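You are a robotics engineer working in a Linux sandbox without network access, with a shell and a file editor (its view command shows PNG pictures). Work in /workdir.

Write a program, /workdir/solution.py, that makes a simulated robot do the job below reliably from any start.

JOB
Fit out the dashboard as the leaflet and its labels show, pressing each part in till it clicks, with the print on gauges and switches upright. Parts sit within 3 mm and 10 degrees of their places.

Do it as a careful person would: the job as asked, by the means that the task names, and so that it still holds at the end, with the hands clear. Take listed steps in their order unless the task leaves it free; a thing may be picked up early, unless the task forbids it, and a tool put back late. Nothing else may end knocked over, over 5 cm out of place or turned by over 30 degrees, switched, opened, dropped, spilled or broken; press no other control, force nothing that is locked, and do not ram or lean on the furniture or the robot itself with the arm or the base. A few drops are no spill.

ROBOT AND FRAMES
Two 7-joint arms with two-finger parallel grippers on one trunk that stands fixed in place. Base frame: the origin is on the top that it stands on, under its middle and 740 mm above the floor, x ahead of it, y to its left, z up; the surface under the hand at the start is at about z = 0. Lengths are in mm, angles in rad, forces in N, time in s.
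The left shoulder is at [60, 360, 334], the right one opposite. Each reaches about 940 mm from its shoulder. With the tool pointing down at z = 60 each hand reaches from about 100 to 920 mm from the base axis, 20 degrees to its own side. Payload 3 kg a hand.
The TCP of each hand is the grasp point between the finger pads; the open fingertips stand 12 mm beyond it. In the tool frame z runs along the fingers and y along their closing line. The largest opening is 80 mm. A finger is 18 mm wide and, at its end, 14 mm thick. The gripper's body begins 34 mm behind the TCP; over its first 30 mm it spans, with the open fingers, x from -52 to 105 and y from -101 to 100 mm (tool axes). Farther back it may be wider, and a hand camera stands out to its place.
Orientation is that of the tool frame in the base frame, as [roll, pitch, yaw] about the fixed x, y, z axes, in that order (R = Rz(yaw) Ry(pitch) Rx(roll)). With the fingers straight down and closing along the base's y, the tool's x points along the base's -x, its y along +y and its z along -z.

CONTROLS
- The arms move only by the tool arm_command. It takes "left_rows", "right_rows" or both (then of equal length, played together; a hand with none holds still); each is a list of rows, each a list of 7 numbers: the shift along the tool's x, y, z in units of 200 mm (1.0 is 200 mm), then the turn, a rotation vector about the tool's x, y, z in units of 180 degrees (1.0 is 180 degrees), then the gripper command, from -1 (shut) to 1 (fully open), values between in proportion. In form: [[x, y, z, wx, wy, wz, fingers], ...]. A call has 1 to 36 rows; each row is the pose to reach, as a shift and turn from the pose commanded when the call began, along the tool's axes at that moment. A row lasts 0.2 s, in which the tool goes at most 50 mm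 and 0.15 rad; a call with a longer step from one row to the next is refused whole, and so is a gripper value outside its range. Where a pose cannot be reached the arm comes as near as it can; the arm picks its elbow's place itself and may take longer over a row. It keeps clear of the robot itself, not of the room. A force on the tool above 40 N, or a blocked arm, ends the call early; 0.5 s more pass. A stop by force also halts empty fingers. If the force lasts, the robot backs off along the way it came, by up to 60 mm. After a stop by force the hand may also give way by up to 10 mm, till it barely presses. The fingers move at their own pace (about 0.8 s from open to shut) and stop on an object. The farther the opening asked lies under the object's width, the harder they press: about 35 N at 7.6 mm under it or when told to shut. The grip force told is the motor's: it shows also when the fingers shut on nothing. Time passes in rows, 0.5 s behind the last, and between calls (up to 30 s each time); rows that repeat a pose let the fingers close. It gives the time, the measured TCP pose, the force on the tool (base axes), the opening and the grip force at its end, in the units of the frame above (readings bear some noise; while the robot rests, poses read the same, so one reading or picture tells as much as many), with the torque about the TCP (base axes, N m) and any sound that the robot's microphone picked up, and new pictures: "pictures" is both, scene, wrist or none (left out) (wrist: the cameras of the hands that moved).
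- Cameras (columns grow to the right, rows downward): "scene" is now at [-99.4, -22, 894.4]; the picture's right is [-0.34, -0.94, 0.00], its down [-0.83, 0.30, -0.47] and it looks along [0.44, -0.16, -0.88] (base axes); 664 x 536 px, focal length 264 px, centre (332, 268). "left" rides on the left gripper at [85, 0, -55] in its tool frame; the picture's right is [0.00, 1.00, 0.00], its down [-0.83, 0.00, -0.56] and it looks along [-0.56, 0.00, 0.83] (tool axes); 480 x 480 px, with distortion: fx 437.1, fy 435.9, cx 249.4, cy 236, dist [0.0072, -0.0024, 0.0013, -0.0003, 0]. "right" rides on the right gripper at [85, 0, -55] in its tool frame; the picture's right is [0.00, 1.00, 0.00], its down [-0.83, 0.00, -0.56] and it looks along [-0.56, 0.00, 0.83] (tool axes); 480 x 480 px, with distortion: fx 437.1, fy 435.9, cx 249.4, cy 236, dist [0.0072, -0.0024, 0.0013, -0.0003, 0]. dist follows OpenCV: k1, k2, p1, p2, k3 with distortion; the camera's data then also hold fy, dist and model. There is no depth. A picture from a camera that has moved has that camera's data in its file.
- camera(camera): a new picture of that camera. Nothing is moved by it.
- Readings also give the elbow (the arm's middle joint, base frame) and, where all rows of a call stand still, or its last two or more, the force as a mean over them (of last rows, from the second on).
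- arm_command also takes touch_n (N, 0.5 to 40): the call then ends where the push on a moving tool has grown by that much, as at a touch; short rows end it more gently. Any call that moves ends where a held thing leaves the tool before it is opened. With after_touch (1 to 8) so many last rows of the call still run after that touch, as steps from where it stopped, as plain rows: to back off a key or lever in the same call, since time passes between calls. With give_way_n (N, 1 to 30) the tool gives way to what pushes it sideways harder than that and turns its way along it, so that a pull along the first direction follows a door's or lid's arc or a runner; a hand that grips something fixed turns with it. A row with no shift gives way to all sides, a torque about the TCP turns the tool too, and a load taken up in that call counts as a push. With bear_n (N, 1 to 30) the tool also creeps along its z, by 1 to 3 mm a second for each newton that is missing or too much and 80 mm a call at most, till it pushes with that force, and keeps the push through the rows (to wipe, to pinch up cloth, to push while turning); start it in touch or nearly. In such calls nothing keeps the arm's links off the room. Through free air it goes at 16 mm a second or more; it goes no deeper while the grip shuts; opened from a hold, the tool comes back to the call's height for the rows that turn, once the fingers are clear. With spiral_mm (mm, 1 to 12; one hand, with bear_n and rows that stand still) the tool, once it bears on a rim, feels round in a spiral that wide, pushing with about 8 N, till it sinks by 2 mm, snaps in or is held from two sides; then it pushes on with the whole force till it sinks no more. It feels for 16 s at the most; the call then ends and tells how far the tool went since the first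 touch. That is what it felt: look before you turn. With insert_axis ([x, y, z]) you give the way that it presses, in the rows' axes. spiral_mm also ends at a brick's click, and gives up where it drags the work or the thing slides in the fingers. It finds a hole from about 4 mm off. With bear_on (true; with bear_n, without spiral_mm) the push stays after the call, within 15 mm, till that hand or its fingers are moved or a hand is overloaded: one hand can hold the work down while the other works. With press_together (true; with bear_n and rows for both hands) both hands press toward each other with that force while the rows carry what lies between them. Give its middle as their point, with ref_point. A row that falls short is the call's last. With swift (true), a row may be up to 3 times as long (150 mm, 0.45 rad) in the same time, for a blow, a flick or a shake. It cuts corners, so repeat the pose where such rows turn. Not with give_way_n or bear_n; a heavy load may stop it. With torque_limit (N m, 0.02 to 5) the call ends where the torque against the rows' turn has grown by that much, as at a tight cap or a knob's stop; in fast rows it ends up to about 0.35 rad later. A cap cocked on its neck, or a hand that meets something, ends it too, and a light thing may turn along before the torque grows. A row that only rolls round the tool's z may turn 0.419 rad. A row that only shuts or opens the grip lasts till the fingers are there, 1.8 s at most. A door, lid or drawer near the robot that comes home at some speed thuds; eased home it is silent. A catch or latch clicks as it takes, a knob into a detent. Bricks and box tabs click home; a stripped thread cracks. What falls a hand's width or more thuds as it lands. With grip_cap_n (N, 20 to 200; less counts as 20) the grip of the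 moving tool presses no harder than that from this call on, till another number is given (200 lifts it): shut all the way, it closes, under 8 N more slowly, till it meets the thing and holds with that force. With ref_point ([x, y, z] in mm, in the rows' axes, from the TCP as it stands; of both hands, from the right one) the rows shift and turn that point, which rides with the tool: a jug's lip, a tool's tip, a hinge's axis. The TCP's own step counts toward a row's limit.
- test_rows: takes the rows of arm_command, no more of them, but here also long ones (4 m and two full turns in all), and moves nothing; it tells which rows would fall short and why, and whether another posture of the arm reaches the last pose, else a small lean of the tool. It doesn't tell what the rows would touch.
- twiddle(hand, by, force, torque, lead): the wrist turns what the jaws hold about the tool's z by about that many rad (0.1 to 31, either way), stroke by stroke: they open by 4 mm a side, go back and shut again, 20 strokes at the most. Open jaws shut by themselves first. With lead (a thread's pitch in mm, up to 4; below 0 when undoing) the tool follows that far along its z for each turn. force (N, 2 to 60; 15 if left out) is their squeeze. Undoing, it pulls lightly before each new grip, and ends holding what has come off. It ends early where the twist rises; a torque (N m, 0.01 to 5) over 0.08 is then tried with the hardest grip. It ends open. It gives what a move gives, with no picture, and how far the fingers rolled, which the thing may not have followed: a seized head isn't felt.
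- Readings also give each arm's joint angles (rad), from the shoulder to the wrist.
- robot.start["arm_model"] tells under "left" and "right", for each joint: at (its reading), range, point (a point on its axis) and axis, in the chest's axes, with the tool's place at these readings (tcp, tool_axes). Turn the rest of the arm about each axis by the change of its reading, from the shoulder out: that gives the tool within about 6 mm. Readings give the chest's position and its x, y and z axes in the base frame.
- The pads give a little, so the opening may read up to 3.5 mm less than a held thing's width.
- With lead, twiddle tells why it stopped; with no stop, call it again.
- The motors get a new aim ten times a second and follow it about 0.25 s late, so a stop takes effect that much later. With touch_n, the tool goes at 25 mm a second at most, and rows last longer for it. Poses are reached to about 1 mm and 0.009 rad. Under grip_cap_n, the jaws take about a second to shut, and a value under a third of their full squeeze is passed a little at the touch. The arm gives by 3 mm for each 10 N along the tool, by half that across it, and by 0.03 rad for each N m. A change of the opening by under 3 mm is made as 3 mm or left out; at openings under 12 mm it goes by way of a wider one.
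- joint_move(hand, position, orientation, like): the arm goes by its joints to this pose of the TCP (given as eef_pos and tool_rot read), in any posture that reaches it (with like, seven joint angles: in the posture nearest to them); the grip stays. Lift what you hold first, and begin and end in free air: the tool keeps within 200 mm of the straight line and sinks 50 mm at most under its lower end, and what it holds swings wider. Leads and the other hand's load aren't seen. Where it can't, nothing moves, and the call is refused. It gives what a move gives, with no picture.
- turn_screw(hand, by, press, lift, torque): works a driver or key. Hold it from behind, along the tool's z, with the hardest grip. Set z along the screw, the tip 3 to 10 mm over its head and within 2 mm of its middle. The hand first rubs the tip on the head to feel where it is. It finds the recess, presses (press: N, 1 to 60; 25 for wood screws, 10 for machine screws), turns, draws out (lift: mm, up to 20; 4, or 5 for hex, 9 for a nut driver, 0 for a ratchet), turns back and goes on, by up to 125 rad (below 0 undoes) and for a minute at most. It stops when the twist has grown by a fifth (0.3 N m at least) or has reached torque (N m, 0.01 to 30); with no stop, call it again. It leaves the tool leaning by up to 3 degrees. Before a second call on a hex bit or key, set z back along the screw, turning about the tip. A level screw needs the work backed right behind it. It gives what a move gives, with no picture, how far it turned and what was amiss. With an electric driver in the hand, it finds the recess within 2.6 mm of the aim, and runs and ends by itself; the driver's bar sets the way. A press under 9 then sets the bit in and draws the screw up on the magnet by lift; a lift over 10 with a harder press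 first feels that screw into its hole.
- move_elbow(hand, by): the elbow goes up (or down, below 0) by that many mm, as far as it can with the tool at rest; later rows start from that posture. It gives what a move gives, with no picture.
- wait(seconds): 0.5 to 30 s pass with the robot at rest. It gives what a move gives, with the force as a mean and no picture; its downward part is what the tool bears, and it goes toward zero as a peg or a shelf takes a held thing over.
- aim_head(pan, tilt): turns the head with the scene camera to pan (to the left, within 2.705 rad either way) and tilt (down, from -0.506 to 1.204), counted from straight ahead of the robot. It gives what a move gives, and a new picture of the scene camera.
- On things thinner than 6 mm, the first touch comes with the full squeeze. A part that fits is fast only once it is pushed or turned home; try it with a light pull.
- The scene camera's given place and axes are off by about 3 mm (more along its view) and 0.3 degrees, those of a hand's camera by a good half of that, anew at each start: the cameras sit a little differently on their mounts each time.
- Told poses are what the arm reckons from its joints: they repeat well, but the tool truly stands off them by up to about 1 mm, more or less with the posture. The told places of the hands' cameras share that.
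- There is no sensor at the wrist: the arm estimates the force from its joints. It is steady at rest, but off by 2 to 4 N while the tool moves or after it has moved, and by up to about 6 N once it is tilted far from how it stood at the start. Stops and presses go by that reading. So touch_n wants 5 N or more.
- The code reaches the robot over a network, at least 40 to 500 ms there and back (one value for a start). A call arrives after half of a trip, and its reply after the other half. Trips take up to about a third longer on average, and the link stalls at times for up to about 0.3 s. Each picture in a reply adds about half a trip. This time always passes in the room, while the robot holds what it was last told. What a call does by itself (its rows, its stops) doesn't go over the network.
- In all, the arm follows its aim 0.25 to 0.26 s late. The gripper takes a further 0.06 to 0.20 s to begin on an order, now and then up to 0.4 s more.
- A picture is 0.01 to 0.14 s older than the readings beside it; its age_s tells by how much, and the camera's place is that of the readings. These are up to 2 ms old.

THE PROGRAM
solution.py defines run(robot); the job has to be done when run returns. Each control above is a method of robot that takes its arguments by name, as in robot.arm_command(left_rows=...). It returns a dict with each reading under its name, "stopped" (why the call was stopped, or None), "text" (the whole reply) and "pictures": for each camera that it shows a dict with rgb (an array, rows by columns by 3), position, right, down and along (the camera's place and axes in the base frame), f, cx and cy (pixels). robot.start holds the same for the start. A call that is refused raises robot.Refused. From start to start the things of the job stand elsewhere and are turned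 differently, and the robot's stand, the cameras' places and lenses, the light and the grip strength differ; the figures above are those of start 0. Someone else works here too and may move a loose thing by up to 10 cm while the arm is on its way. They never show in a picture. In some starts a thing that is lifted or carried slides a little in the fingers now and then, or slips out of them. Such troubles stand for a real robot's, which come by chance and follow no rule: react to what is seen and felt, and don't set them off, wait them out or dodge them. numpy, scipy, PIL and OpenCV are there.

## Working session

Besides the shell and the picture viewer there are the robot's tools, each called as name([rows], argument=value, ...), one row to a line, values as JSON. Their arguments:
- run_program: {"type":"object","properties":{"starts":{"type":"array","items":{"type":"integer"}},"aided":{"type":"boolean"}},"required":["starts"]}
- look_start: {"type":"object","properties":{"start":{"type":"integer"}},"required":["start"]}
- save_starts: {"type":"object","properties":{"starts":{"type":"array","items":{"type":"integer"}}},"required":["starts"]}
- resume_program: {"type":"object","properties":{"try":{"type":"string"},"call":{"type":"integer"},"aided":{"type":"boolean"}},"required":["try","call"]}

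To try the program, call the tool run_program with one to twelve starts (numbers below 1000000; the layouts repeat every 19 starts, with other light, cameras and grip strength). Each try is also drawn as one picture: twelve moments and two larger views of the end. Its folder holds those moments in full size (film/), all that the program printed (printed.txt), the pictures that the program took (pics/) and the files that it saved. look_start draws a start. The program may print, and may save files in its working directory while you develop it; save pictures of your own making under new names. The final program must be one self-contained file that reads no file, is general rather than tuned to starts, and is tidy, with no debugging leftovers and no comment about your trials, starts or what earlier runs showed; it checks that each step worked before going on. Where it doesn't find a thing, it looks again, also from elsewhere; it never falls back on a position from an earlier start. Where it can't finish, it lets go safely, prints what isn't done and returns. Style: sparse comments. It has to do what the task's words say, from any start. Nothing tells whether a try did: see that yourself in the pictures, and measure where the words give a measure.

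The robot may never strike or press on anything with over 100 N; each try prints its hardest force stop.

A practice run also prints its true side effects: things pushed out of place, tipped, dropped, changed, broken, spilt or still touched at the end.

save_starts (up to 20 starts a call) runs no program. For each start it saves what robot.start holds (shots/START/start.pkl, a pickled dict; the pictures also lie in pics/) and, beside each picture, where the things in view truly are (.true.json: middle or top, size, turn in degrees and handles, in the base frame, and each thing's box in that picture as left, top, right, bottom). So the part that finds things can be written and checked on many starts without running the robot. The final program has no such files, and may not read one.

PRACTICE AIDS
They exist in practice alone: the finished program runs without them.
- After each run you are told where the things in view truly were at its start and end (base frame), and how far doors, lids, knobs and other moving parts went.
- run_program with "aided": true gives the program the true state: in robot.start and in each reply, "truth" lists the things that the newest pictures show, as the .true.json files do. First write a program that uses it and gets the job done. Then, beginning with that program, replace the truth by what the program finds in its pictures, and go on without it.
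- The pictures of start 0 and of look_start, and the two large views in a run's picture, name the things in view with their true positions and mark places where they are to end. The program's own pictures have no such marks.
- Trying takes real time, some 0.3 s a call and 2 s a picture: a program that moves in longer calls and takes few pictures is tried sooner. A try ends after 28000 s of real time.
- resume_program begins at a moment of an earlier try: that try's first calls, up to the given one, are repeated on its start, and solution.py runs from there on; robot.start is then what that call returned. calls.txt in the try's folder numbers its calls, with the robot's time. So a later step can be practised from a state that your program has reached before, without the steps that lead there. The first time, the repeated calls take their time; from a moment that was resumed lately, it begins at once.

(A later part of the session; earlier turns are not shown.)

```bash
cd /workdir && ls && ls src runs && cat src/p1_kin.py
```

```text
ba.pkl
e.py
lib0.py
m1.py
m2.py
m3.py
pics
pp.pkl
runs
sheet.py
shots
solution.py
src
start0
t1.py
t2.py
v
xbase.py
runs:
002_start1
003_start0
004_start0
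005_start0
006_start0
007_start0
008_start0
009_start0
011_start30
011_start4
011_start7
012_start7

src:
p1_kin.py
p2_body.py
"""Fits out the dashboard: gauges, switches, fuses, fuse cover, outlet, stop button and cap.

Lengths are in mm, angles in rad. A pose is a 4 x 4 matrix in the base frame. The frame of a part
has its origin in the middle of its foot, z up and y toward the top of its print.
"""
import itertools
from dataclasses import dataclass

import cv2
import numpy as np
from scipy.optimize import least_squares, linear_sum_assignment
from scipy.spatial.transform import Rotation

HANDS = ("left", "right")
OTHER = {"left": "right", "right": "left"}
UP = np.array([0.0, 0.0, 1.0])
inv = np.linalg.inv
norm = np.linalg.norm


class Trouble(Exception):
    """A step did not work."""


# ---------------------------------------------------------------- poses

def pose(position=(0, 0, 0), turn=(0, 0, 0)):
    T = np.eye(4)
    T[:3, :3] = Rotation.from_rotvec(turn).as_matrix()
    T[:3, 3] = position
    return T


def flat(x, y, z=0.0, yaw=0.0):
    return pose((x, y, z), (0, 0, yaw))


def raised(T, height):
    return flat(0, 0, height) @ T


def carry(T, points):
    return np.asarray(points, float) @ T[:3, :3].T + T[:3, 3]


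def yaw_of(T):
    return np.arctan2(T[1, 0], T[0, 0])


def turn_of(T):
    return Rotation.from_matrix(T[:3, :3]).as_rotvec()


def wrap(angle):
    return (angle + np.pi) % (2 * np.pi) - np.pi


def tool_down(position, heading, lean=0.0):
    """Tool pose whose camera looks toward heading; a lean above 0 steepens its view."""
    return flat(*position, heading) @ pose(turn=(0, np.pi + lean, 0))


# ---------------------------------------------------------------- arm model

def spin(axis, angles):
    K = np.cross(np.eye(3), axis)
    angles = np.asarray(angles)[..., None, None]
    return np.eye(3) + np.sin(angles) * K + (1 - np.cos(angles)) * (K @ K)


def angle_about(axis, a, b):
    return np.arctan2(np.cross(a, b) @ axis, np.sum(a * b, -1) - (a @ axis) * (b @ axis))


def two_turns(first, second, a, b, sign):
    """Angles about two square axes with spin(first) @ spin(second) @ a = b; nan where none."""
    s, t = b @ first, a @ second
    rest = np.sum(b * b, -1) - s * s - t * t
    out = sign * np.sqrt(np.where(rest >= 0, rest, np.nan))
    mid = s[:, None] * first + t[:, None] * second + out[:, None] * np.cross(first, second)
    return angle_about(first, mid, b), angle_about(second, a, mid)


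def turned(R, v):
    return (R @ v[..., None])[..., 0]


PALM_BALLS = ([(0, y, -66, 33) for y in (-68, -34, 0, 34, 68)]
              + [(85, 0, -62, 28), (55, 0, -85, 24), (-33, 0, -58, 23)])
WRIST_BALLS = [(0, 0, -125, 45), (0, 0, -170, 45), (0, 0, -215, 48), (0, 0, -258, 44)]
MAST_BALLS = np.array([(0, 0, 20, 52), (0, 0, 62, 38)]
                      + [(x, y, 95, 14) for x in range(-100, 61, 20) for y in (-14, 14)]
                      + [(18 - 0.19 * z, 0, z, 36) for z in range(140, 900, 45)], float)


def gaps(centres, radii, balls):
    """Least distance from each set of balls to other balls."""
    square = (np.sum(centres ** 2, -1)[..., None] + np.sum(balls[..., None, :, :3] ** 2, -1)
              - 2 * centres @ balls[..., :3].swapaxes(-1, -2))
    return (np.sqrt(abs(square)) - radii[:, None] - balls[..., None, :, 3]).min((-1, -2))


class Arm:
    """Kinematics of one arm, and its shape as balls."""

    def __init__(self, model, chest):
        self.at = np.array(model["at"])
        self.low, self.high = np.array(model["range"]).T
        self.axis = np.array(model["axis"])
        self.axis /= norm(self.axis, axis=1, keepdims=True)
        self.point = np.array(model["point"]) + chest
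        self.tool = pose(np.array(model["tcp"]) + chest,
                         Rotation.from_matrix(np.array(model["tool_axes"]).T).as_rotvec())
        a, p = self.axis, self.point
        self.shoulder, elbow, wrist = p[1], p[3], p[4]
        back = a[4] * np.sign(a[4] @ (elbow - wrist))
        side = np.sign(a[0][2])
        balls = [(0, (*p[0][:2], z), r) for z, r in ((20, 80), (80, 72), (140, 60), (200, 60))]
        balls += [(0, p[0] * (1, 1, 0) + (-80, 0, 50), 75)]
        balls += [(1, p[1] + s * a[1], 62) for s in (-65, 0, 65)]
        balls += [(1, p[1] - 70 * UP - 35 * side * a[1], 60)]
        balls += [(2, p[1] + s * (p[2] - p[1]), 62) for s in (0.3, 0.5, 0.7, 0.9)]
        balls += [(3, elbow + s * a[3], 60) for s in (-55, 0, 55)]
        balls += [(4, wrist + s * back, 60) for s in (340, 280, 225)]
        balls += [(5, wrist + s * back + 78 * side * a[5], r) for s, r in ((190, 38), (140, 34), (90, 34))]
        balls += [(5, wrist + 75 * side * a[5], 52), (6, wrist, 52)]
        balls += [(7, carry(self.tool, b[:3]), b[3]) for b in PALM_BALLS + WRIST_BALLS]
        self.link, self.centre, self.radius = (np.array(c) for c in zip(*balls))

    def links(self, Q):
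        R, t = [np.tile(np.eye(3), (len(Q), 1, 1))], [np.zeros((len(Q), 3))]
        for j in range(7):
            S = spin(self.axis[j], Q[:, j] - self.at[j])
            t.append(t[-1] + turned(R[-1], self.point[j] - S @ self.point[j]))
            R.append(R[-1] @ S)
        return np.stack(R, 1), np.stack(t, 1)

    def shape(self, Q):
        """Ball centres and tool poses of these postures."""
        R, t = self.links(np.atleast_2d(Q))
        T = np.tile(np.eye(4), (len(R), 1, 1))
        T[:, :3, :3], T[:, :3, 3] = R[:, 7], t[:, 7]
        return turned(R[:, self.link], self.centre) + t[:, self.link], T @ self.tool

    def balls(self, q):
        return np.column_stack([self.shape(q)[0][0], self.radius])

    def own_room(self, centres):
        """Room to spare between the arm and itself or the camera mast."""
        link, radius = self.link, self.radius
        balls = np.concatenate([centres, np.tile(radius[:, None], (len(centres), 1, 1))], 2)
        palm = np.flatnonzero(link == 7)[:len(PALM_BALLS)]
        pairs = ((link >= 5, link <= 1, 28), (link == 7, link == 2, 28), (palm, np.isin(link, (4, 5)), 5))
        found = [gaps(centres[:, a], radius[a], balls[:, b]) - margin for a, b, margin in pairs]
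        return np.min(found + [gaps(centres[:, link > 1], radius[link > 1], MAST_BALLS) - 3], 0)

    def postures(self, T):
        """The postures that reach a tool pose, swept over the last joint."""
        a, p, shoulder = self.axis, self.point, self.shoulder
        last = np.tile(np.arange(self.low[6], self.high[6], 0.03) - self.at[6], 4)
        wrist_side, shoulder_side = np.repeat([[1, 1, -1, -1], [1, -1, 1, -1]], len(last) // 4, 1)
        G = T @ inv(self.tool)
        undo = spin(a[6], -last)
        R6 = G[:3, :3] @ undo
        reach = shoulder - carry(G, p[6] + undo @ (p[4] - p[6]))
        upper, fore = (v - (v @ a[3]) * a[3] for v in (shoulder - p[3], p[4] - p[3]))
        cos = (upper @ upper + fore @ fore - np.sum(reach ** 2, 1)) / (2 * norm(upper) * norm(fore))
        elbow = angle_about(a[3], fore, upper) - np.arccos(np.where(abs(cos) <= 1, cos, np.nan))
        seen = spin(a[3], -elbow) @ (shoulder - p[3]) + p[3] - p[4]
        fifth, sixth = two_turns(a[4], a[5], turned(R6.swapaxes(1, 2), reach), seen, wrist_side)
        R3 = R6 @ spin(a[5], -sixth) @ spin(a[4], -fifth) @ spin(a[3], -elbow)
        first, second = two_turns(a[0], a[1], np.tile(a[2], (len(last), 1)), R3 @ a[2], shoulder_side)
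        rest = spin(a[1], -second) @ spin(a[0], -first) @ R3
        third = angle_about(a[2], a[3], rest @ a[3])
        Q = np.column_stack([first, second, third, elbow, fifth, sixth, last]) + self.at
        Q = self.low + (Q - self.low) % (2 * np.pi)
        return Q[(Q <= self.high).all(1)]

    def slack(self, Q):
        return np.minimum(Q - self.low, self.high - Q).min(-1)
```

```bash
cd /workdir && cat src/p2_body.py && cat lib0.py && cat t1.py && cat xbase.py
```

```text
# ---------------------------------------------------------------- obstacles and motion

def box(T, size, centre=(0, 0, 0)):
    return inv(T @ pose(centre)), np.array(size) / 2


def box_gaps(centres, radii, boxes):
    """Least distance from each set of balls to the boxes."""
    least = np.full(centres.shape[:-2], np.inf)
    for back, half in boxes:
        d = abs(carry(back, centres)) - half
        d = norm(np.maximum(d, 0), axis=-1) + np.minimum(d.max(-1), 0)
        least = np.minimum(least, (d - radii).min(-1))
    return least


def finger_balls(opening):
    one = np.array([(x, 7, z, 7) for x in (-3, 3) for z in (5, -4)] + [(0, 12, -15, 10), (0, 17, -27, 11)], float)
    one[:, 1] += opening / 2
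    return np.vstack([one, one * (1, -1, 1, 1)])


def tool_balls(opening):
    """The fingers and the underside of the hand, more finely than the arm's balls."""
    under = ([(x, y, -46, 12) for x in (-14, 14) for y in range(-90, 91, 20)]
             + [(x, y, -50, 12) for x in (-40, 76, 94) for y in (-10, 10)])
    return np.vstack([finger_balls(opening), under])


class Body:
    """The robot: its readings, and moves that keep clear of the room."""

    def __init__(self, robot):
        self.robot = robot
        self.readings = dict(robot.start)
        chest = np.array(self.readings["chest position"])
        self.arm = {h: Arm(self.readings["arm_model"][h], chest) for h in HANDS}
        self.opening = {h: self.readings[h + "_opening"] for h in HANDS}
        self.load = {h: np.zeros((0, 4)) for h in HANDS}
        self.clicks = 0
        self.walls, self.tall, self.low = [], [], []
        self.random = np.random.default_rng(0)

    def call(self, name, **arguments):
        reply = getattr(self.robot, name)(**arguments)
        self.readings.update(reply)
        heard = " ".join(line for line in reply["text"].splitlines() if line.startswith("heard"))
        self.clicks += "snap" in heard or "click" in heard
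        return reply.get("stopped") or ""

    def tool(self, hand):
        turn = Rotation.from_euler("xyz", self.readings[hand + "_tool_rot"]).as_rotvec()
        return pose(self.readings[hand + "_eef_pos"], turn)

    def joints(self, hand):
        return np.array(self.readings[hand + "_joint angles"])

    def width(self, hand):
        return self.readings[hand + "_opening"]

    def balls(self, hand):
        return self.arm[hand].balls(self.joints(hand))

    def rows(self, hand, target, step):
        change = inv(self.tool(hand)) @ target
        shift, turn = change[:3, 3], turn_of(change)
        count = min(int(max(norm(shift) / step, norm(turn) / 0.1)) + 1, 33)
        fingers = float(np.clip(self.opening[hand] / 40 - 1, -1, 1))
        return [[*(shift * k / count / 200).tolist(), *(turn * k / count / np.pi).tolist(), fingers]
                for k in range(1, count + 1)]

    def slide(self, hand, target, step=25.0, **options):
        """A short straight move; gives why it stopped, if it did."""
        return self.call("arm_command", **{hand + "_rows": self.rows(hand, target, step)}, **options)

    def can_slide(self, hand, target):
        reply = self.robot.test_rows(**{hand + "_rows": self.rows(hand, target, 25.0)})
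        return "fall short" not in reply["text"]

    def stay(self, hand, count=1, **options):
        rows = self.rows(hand, self.tool(hand), 1.0) * count
        return self.call("arm_command", **{hand + "_rows": rows}, **options)

    def grip(self, hand, opening):
        self.opening[hand] = opening
        self.stay(hand, 2)

    def room(self, hand, Q, other, moving=False):
        """Room to spare at these postures; a moving arm keeps well above the low things too."""
        arm = self.arm[hand]
        centres, T = arm.shape(Q)
        free, radius = centres[:, arm.link > 1], arm.radius[arm.link > 1]
        found = [arm.own_room(centres), gaps(free, radius, other) - 30,
                 box_gaps(free, radius, self.walls) - 50, box_gaps(free, radius, self.tall) - 10 - 12 * moving,
                 (free[..., 2] - radius).min(1) - 8]
        if moving:
            tips = np.vstack([finger_balls(self.opening[hand])[[0, 6]] + (0, 0, 0, 8), self.load[hand]])
            free = np.concatenate([free, tips[:, :3] @ T[:, :3, :3].swapaxes(1, 2) + T[:, None, :3, 3]], 1)
            radius = np.concatenate([radius, tips[:, 3]])
            found += [box_gaps(free, radius, self.tall + self.low) - 15,
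                      gaps(free, radius, np.vstack([other, MAST_BALLS])) - 5, -300 * T[:, 2, 2] - 60]
        return np.min(found, 0)

    def fixed_balls(self, hand):
        """What stays in place of an arm however it turns."""
        arm = self.arm[hand]
        return np.vstack([self.balls(hand)[arm.link == 0], (*arm.shoulder, 62)])

    def reach(self, hand, poses):
        """Cost and postures of the best way to run through nearby tool poses; None if there is none."""
        arm, other = self.arm[hand], self.fixed_balls(OTHER[hand])
        ways, cost = None, 0
        for T in reversed(poses):
            Q = arm.postures(T)
            Q = Q[(arm.slack(Q) > 0.08) & (Q[:, 3] > 0.62)]
            if ways is not None and len(Q):
                step = norm(ways[0][:, None] - Q, axis=2)
                Q, cost = Q[step.argmin(1)], cost + np.where(step.min(1) < 0.9, 0, np.inf)
            if not len(Q):
                return None
            spare = self.room(hand, Q, other)
            strain = (0.5 * Q[:, 2] ** 2 + 0.5 * Q[:, 4] ** 2 + 2 * np.exp(-arm.slack(Q) / 0.15)
                      + 2 * np.exp((0.62 - Q[:, 3]) / 0.2) + 2 * np.exp(-abs(spare) / 12))
            cost = cost + np.where(spare > 0, strain / len(poses), np.inf)
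            keep = np.isfinite(cost)
            if not keep.any():
                return None
            ways, cost = [W[keep] for W in [Q] + (ways or [])], cost[keep]
        best = cost.argmin()
        return cost[best], np.array([W[best] for W in ways])

    def route(self, hand, goal):
        """Postures from here to the goal with free straight runs of the joints between them."""
        arm, start, other = self.arm[hand], self.joints(hand), self.balls(OTHER[hand])
        tight = np.minimum(self.room(hand, np.array([start, goal]), other, True) - 4, 0)

        def free(a, b):
            Q = np.linspace(a, b, int(norm(b - a) / 0.04) + 2)
            away = np.array([norm(Q - start, axis=1), norm(Q - goal, axis=1)])
            allowed = (tight[:, None] * np.clip(1.5 - away / 0.5, 0, 1)).min(0)
            return (self.room(hand, Q, other, True) >= allowed).all()

        if free(start, goal):
            return [goal]
        trees = [[[start]], [[goal]]]
        for attempt in range(1500):
            mine, theirs = trees[attempt % 2], trees[1 - attempt % 2]
            aim = start + self.random.random() * (goal - start) + self.random.normal(0, 0.25 + attempt / 600, 7)
            aim = np.clip(aim, arm.low + 0.08, arm.high - 0.08)
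            near = min(mine, key=lambda way: norm(way[-1] - aim))
            aim = near[-1] + (aim - near[-1]) * min(1, 0.8 / norm(aim - near[-1]))
            if not free(near[-1], aim):
                continue
            mine.append(near + [aim])
            facing = min(theirs, key=lambda way: norm(way[-1] - aim))
            if free(aim, facing[-1]):
                way = (mine[-1] + facing[::-1])[::-1 if attempt % 2 else 1]
                short = [0]
                while short[-1] < len(way) - 1:
                    here = short[-1]
                    short.append(next(k for k in range(len(way) - 1, here, -1)
                                      if k == here + 1 or free(way[here], way[k])))
                return [way[k] for k in short[1:]]
        raise Trouble(f"no free way for the {hand} arm")

    def swing(self, hand, goal):
        """Runs the joints to a posture, in pieces over which the tool goes nearly straight."""
        arm, start = self.arm[hand], self.joints(hand)
        T = arm.shape(np.linspace(start, goal, 11))[1]
        path = T[:, :3, 3]
        bow = norm(path - np.linspace(path[0], path[-1], 11), axis=1).max()
        if bow > 90 or path[:, 2].min() < min(path[0, 2], path[-1, 2]) - 25:
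            self.swing(hand, (start + goal) / 2)
            return self.swing(hand, goal)
        turn = Rotation.from_matrix(T[-1, :3, :3]).as_euler("xyz")
        try:
            stopped = self.call("joint_move", hand=hand, position=path[-1].tolist(),
                                orientation=turn.tolist(), like=goal.tolist())
        except self.robot.Refused as refusal:
            raise Trouble(f"the {hand} arm refused a move: {refusal}") from None
        if stopped:
            raise Trouble(f"the {hand} arm stopped: {stopped}")

    def travel(self, hand, goal):
        if norm(goal - self.joints(hand)) > 0.02:
            for q in self.route(hand, goal):
                self.swing(hand, q)

    def rests(self, hand):
        """Folded postures all round the arm's own foot."""
        found = []
        for heading, (far, high) in itertools.product(np.arange(-3, 3.01, 0.2), ((330, 330), (330, 480))):
            where = self.arm[hand].shoulder[:2] + far * np.array([np.cos(heading), np.sin(heading)])
            Q = self.arm[hand].postures(tool_down((*where, high), heading))
            if len(Q):
                found.append(Q[(Q[:, 2] ** 2 + Q[:, 4] ** 2).argmin()])
        Q = np.array(found)
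        return Q[(abs(Q[:, [2, 4]]).max(1) < 0.3) & (self.arm[hand].slack(Q) > 0.08)]

    def make_way(self, hand, balls, margin=70.0):
        """Folds an arm away from the given balls, unless it is as well where it is."""
        arm, here = self.arm[hand], self.joints(hand)
        Q = self.rests(hand)
        Q = np.vstack([here, Q[self.room(hand, Q, self.balls(OTHER[hand]), True) > 10]])
        centres = arm.shape(Q)[0][:, arm.link > 0]
        gap = (norm(centres[:, :, None] - balls[:, :3], axis=3) - arm.radius[arm.link > 0, None]).min(1) - balls[:, 3]
        cost = (np.maximum(margin - gap, 0) ** 2).sum(1) ** 0.5 + 3 * norm(Q - here, axis=1)
        cost[1:] += 5
        for k in cost.argsort()[:4]:
            try:
                return self.travel(hand, Q[k])
            except Trouble:
                continue

    def approach(self, hand, postures):
        """Clears the other arm from these postures and goes to the first of them."""
        arm = self.arm[hand]
        passing = np.vstack([postures, np.linspace(self.joints(hand), postures[0], 5)[1:-1]])
        balls = np.vstack([arm.balls(q)[arm.link > 1] for q in passing])
        if gaps(balls[:, :3], balls[:, 3], self.balls(OTHER[hand])) < 60:
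            self.make_way(hand, self.balls(OTHER[hand]), 50)
            self.make_way(OTHER[hand], balls)
        self.travel(hand, postures[0])
import pickle, numpy as np, cv2, json
def proj(pic,P):
    P=np.asarray(P,float); d=P-np.asarray(pic['position'])
    z=d@np.asarray(pic['along']); z=np.where(z<1,1e-3,z); x=d@np.asarray(pic['right'])/z; y=d@np.asarray(pic['down'])/z
    if 'dist' in pic:
        k1,k2,p1,p2,k3=pic['dist']; r2=x*x+y*y; g=1+k1*r2+k2*r2*r2+k3*r2**3
        x,y=x*g+2*p1*x*y+p2*(r2+2*x*x), y*g+p1*(r2+2*y*y)+2*p2*x*y
    return np.stack([pic['f']*x+pic['cx'],pic.get('fy',pic['f'])*y+pic['cy']],-1)
def ortho(pic,x0,x1,y0,y1,z,s=1.0):
    xs=np.arange(x0,x1,s); ys=np.arange(y1,y0,-s)
    X,Y=np.meshgrid(xs,ys); uv=proj(pic,np.stack([X,Y,X*0+z],-1)).astype(np.float32)
    return cv2.remap(pic['rgb'],uv[...,0],uv[...,1],cv2.INTER_CUBIC)
def start(s): return pickle.load(open(f'shots/{s}/start.pkl','rb'))
def save(n,rgb): cv2.imwrite('v/'+n+'.png',np.ascontiguousarray(rgb[:,:,::-1]) if rgb.ndim==3 else rgb)
from lib0 import *
def feat(rgb):
    l=np.log(rgb.astype(np.float32)+12); return np.stack([l.mean(-1),l[...,0]-l[...,1],l[...,2]-l[...,1]],-1)
def tmpl(a,s):
    g=np.arange(-210,211,s); X,Y=np.meshgrid(g,-g); u=X*np.cos(a)+Y*np.sin(a); v=-X*np.sin(a)+Y*np.cos(a)
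    T=np.zeros(X.shape,np.float32); T[(abs(u)<165)&(abs(v)<123)]=1; T[(abs(u)<150)&(abs(v)<108)]=-0.1
    for k in range(3): T[np.hypot(u+100-73*k,v-66)<26]=-1
    for k in range(6): T[(abs(u+120-39*k)<11)&(abs(v+8)<18.6)]=-1
    T[(abs(u+22.5)<112)&(abs(v+78)<9)]=-0.7
    m=(abs(u)<165)&(abs(v)<123); T[m]-=T[m].mean(); return T,m.astype(np.float32)
def find(pic):
    s=4; L=feat(ortho(pic,-100,1100,-900,900,46,s))[...,0].copy(); best=(-1,)
    for a in np.radians(np.arange(-180,180,3)):
        T,m=tmpl(a,s); n=m.sum(); c=cv2.matchTemplate(L,T,cv2.TM_CCORR); m1=cv2.matchTemplate(L,m,cv2.TM_CCORR); m2=cv2.matchTemplate(L*L,m,cv2.TM_CCORR)
        r=c/np.sqrt(np.maximum(m2-m1*m1/n,0.01*n)*(T*T).sum()); i,j=np.unravel_index(r.argmax(),r.shape)
        if r[i,j]>best[0]: best=(r[i,j],-100+j*s+210,900-i*s-210,a)
    return best
if __name__=='__main__':
  ims=[];PP={}
  for s in range(19):
    pic=start(s)['pictures']['scene']; sc,x,y,a=find(pic); print(s,round(sc,2),x,y,round(np.degrees(a)),end=' | '); PP[s]=(x,y,a)
    u,v=np.meshgrid(np.arange(-800,700,4.),np.arange(700,-450,-4.)); uv=proj(pic,np.stack([x+u*np.cos(a)-v*np.sin(a),y+u*np.sin(a)+v*np.cos(a),0*u],-1)).astype(np.float32)
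    im=cv2.remap(pic['rgb'],uv[...,0],uv[...,1],1)
    for vv in (200,450): cv2.line(im,(0,(700-vv)//4),(400,(700-vv)//4),(255,255,0))
    cv2.putText(im,str(s),(5,25),0,0.8,(255,0,0),2); ims.append(im)
  pickle.dump(PP,open('pp.pkl','wb'))
  ims.append(ims[0]*0); save('a',np.vstack([np.hstack(ims[i*4:i*4+4]) for i in range(5)]))
import numpy as np, pickle
from scipy.spatial.transform import Rotation as Rot
CAM=np.array([85,0,-55.]); AL=np.array([-0.5615,0,0.8275])
def down(yaw,tilt=0,roll=0):
    return Rot.from_euler('z',yaw,degrees=True).as_matrix()@np.diag([-1.,1,-1])@Rot.from_euler('y',tilt,degrees=True).as_matrix()@Rot.from_euler('x',roll,degrees=True).as_matrix()
class X:
    def __init__(s,robot):
        s.robot=robot; s.r=robot.start; s.g={h:s.r[h+'_opening']/40-1 if s.r[h+'_finger_force']<3 else -1 for h in('left','right')}; s.shots={}
    def pose(s,h): return np.array(s.r[h+'_eef_pos']),Rot.from_euler('xyz',s.r[h+'_tool_rot']).as_matrix()
    def rep(s,h,tag=''):
        r=s.r; extra=[l for l in r['text'].split('\n') if not l.startswith(('left','right','chest','head','time_s','stops so far'))]
        print('%.1f'%r['time_s'],h[0],tag,r[h+'_eef_pos'],r[h+'_tool_rot'],'F',r[h+'_contact_force'],'o',r[h+'_opening'],r[h+'_finger_force'],' '.join(extra).replace('(right hand)','').split('; the commanded')[0])
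    def move(s,h,p,R=None,g=None,step=45,hold=0,quiet=False,**kw):
        p0,R0=s.pose(h); R=R0 if R is None else R
        if g is not None: s.g[h]=min(1,max(-1,g/40-1))
        d=R0.T@(np.array(p,float)-p0); w=Rot.from_matrix(R0.T@R).as_rotvec()
        n=int(max(np.linalg.norm(d)/step,np.linalg.norm(w)/0.14))+1
        rows=[[*(d*k/n/200),*(w*k/n/np.pi),s.g[h]] for k in range(1,n+1)]
        rows+=[rows[-1]]*hold
        s.r=s.robot.arm_command(**{h+'_rows':rows},**kw)
        if not quiet or s.r['stopped']: s.rep(h,str(np.round(p,1)))
        return s.r
    def rel(s,h,d,**kw): return s.move(h,s.pose(h)[0]+np.array(d,float),**kw)
    def grip(s,h,g,**kw):
        s.g[h]=min(1,max(-1,g/40-1)); s.r=s.robot.arm_command(**{h+'_rows':[[0]*6+[s.g[h]]]*2},**kw); s.rep(h,'grip')
    def shot(s,h,name):
        s.shots[name]=s.robot.camera(camera=h)['pictures'][h]; pickle.dump(s.shots,open('shots.pkl','wb'))
    def look(s,h,target,dist,yaw,tilt,name=None):
        R=down(yaw,tilt); s.move(h,np.array(target,float)-R@(AL*dist+CAM),R,quiet=True)
        if name: s.shot(h,name)
```

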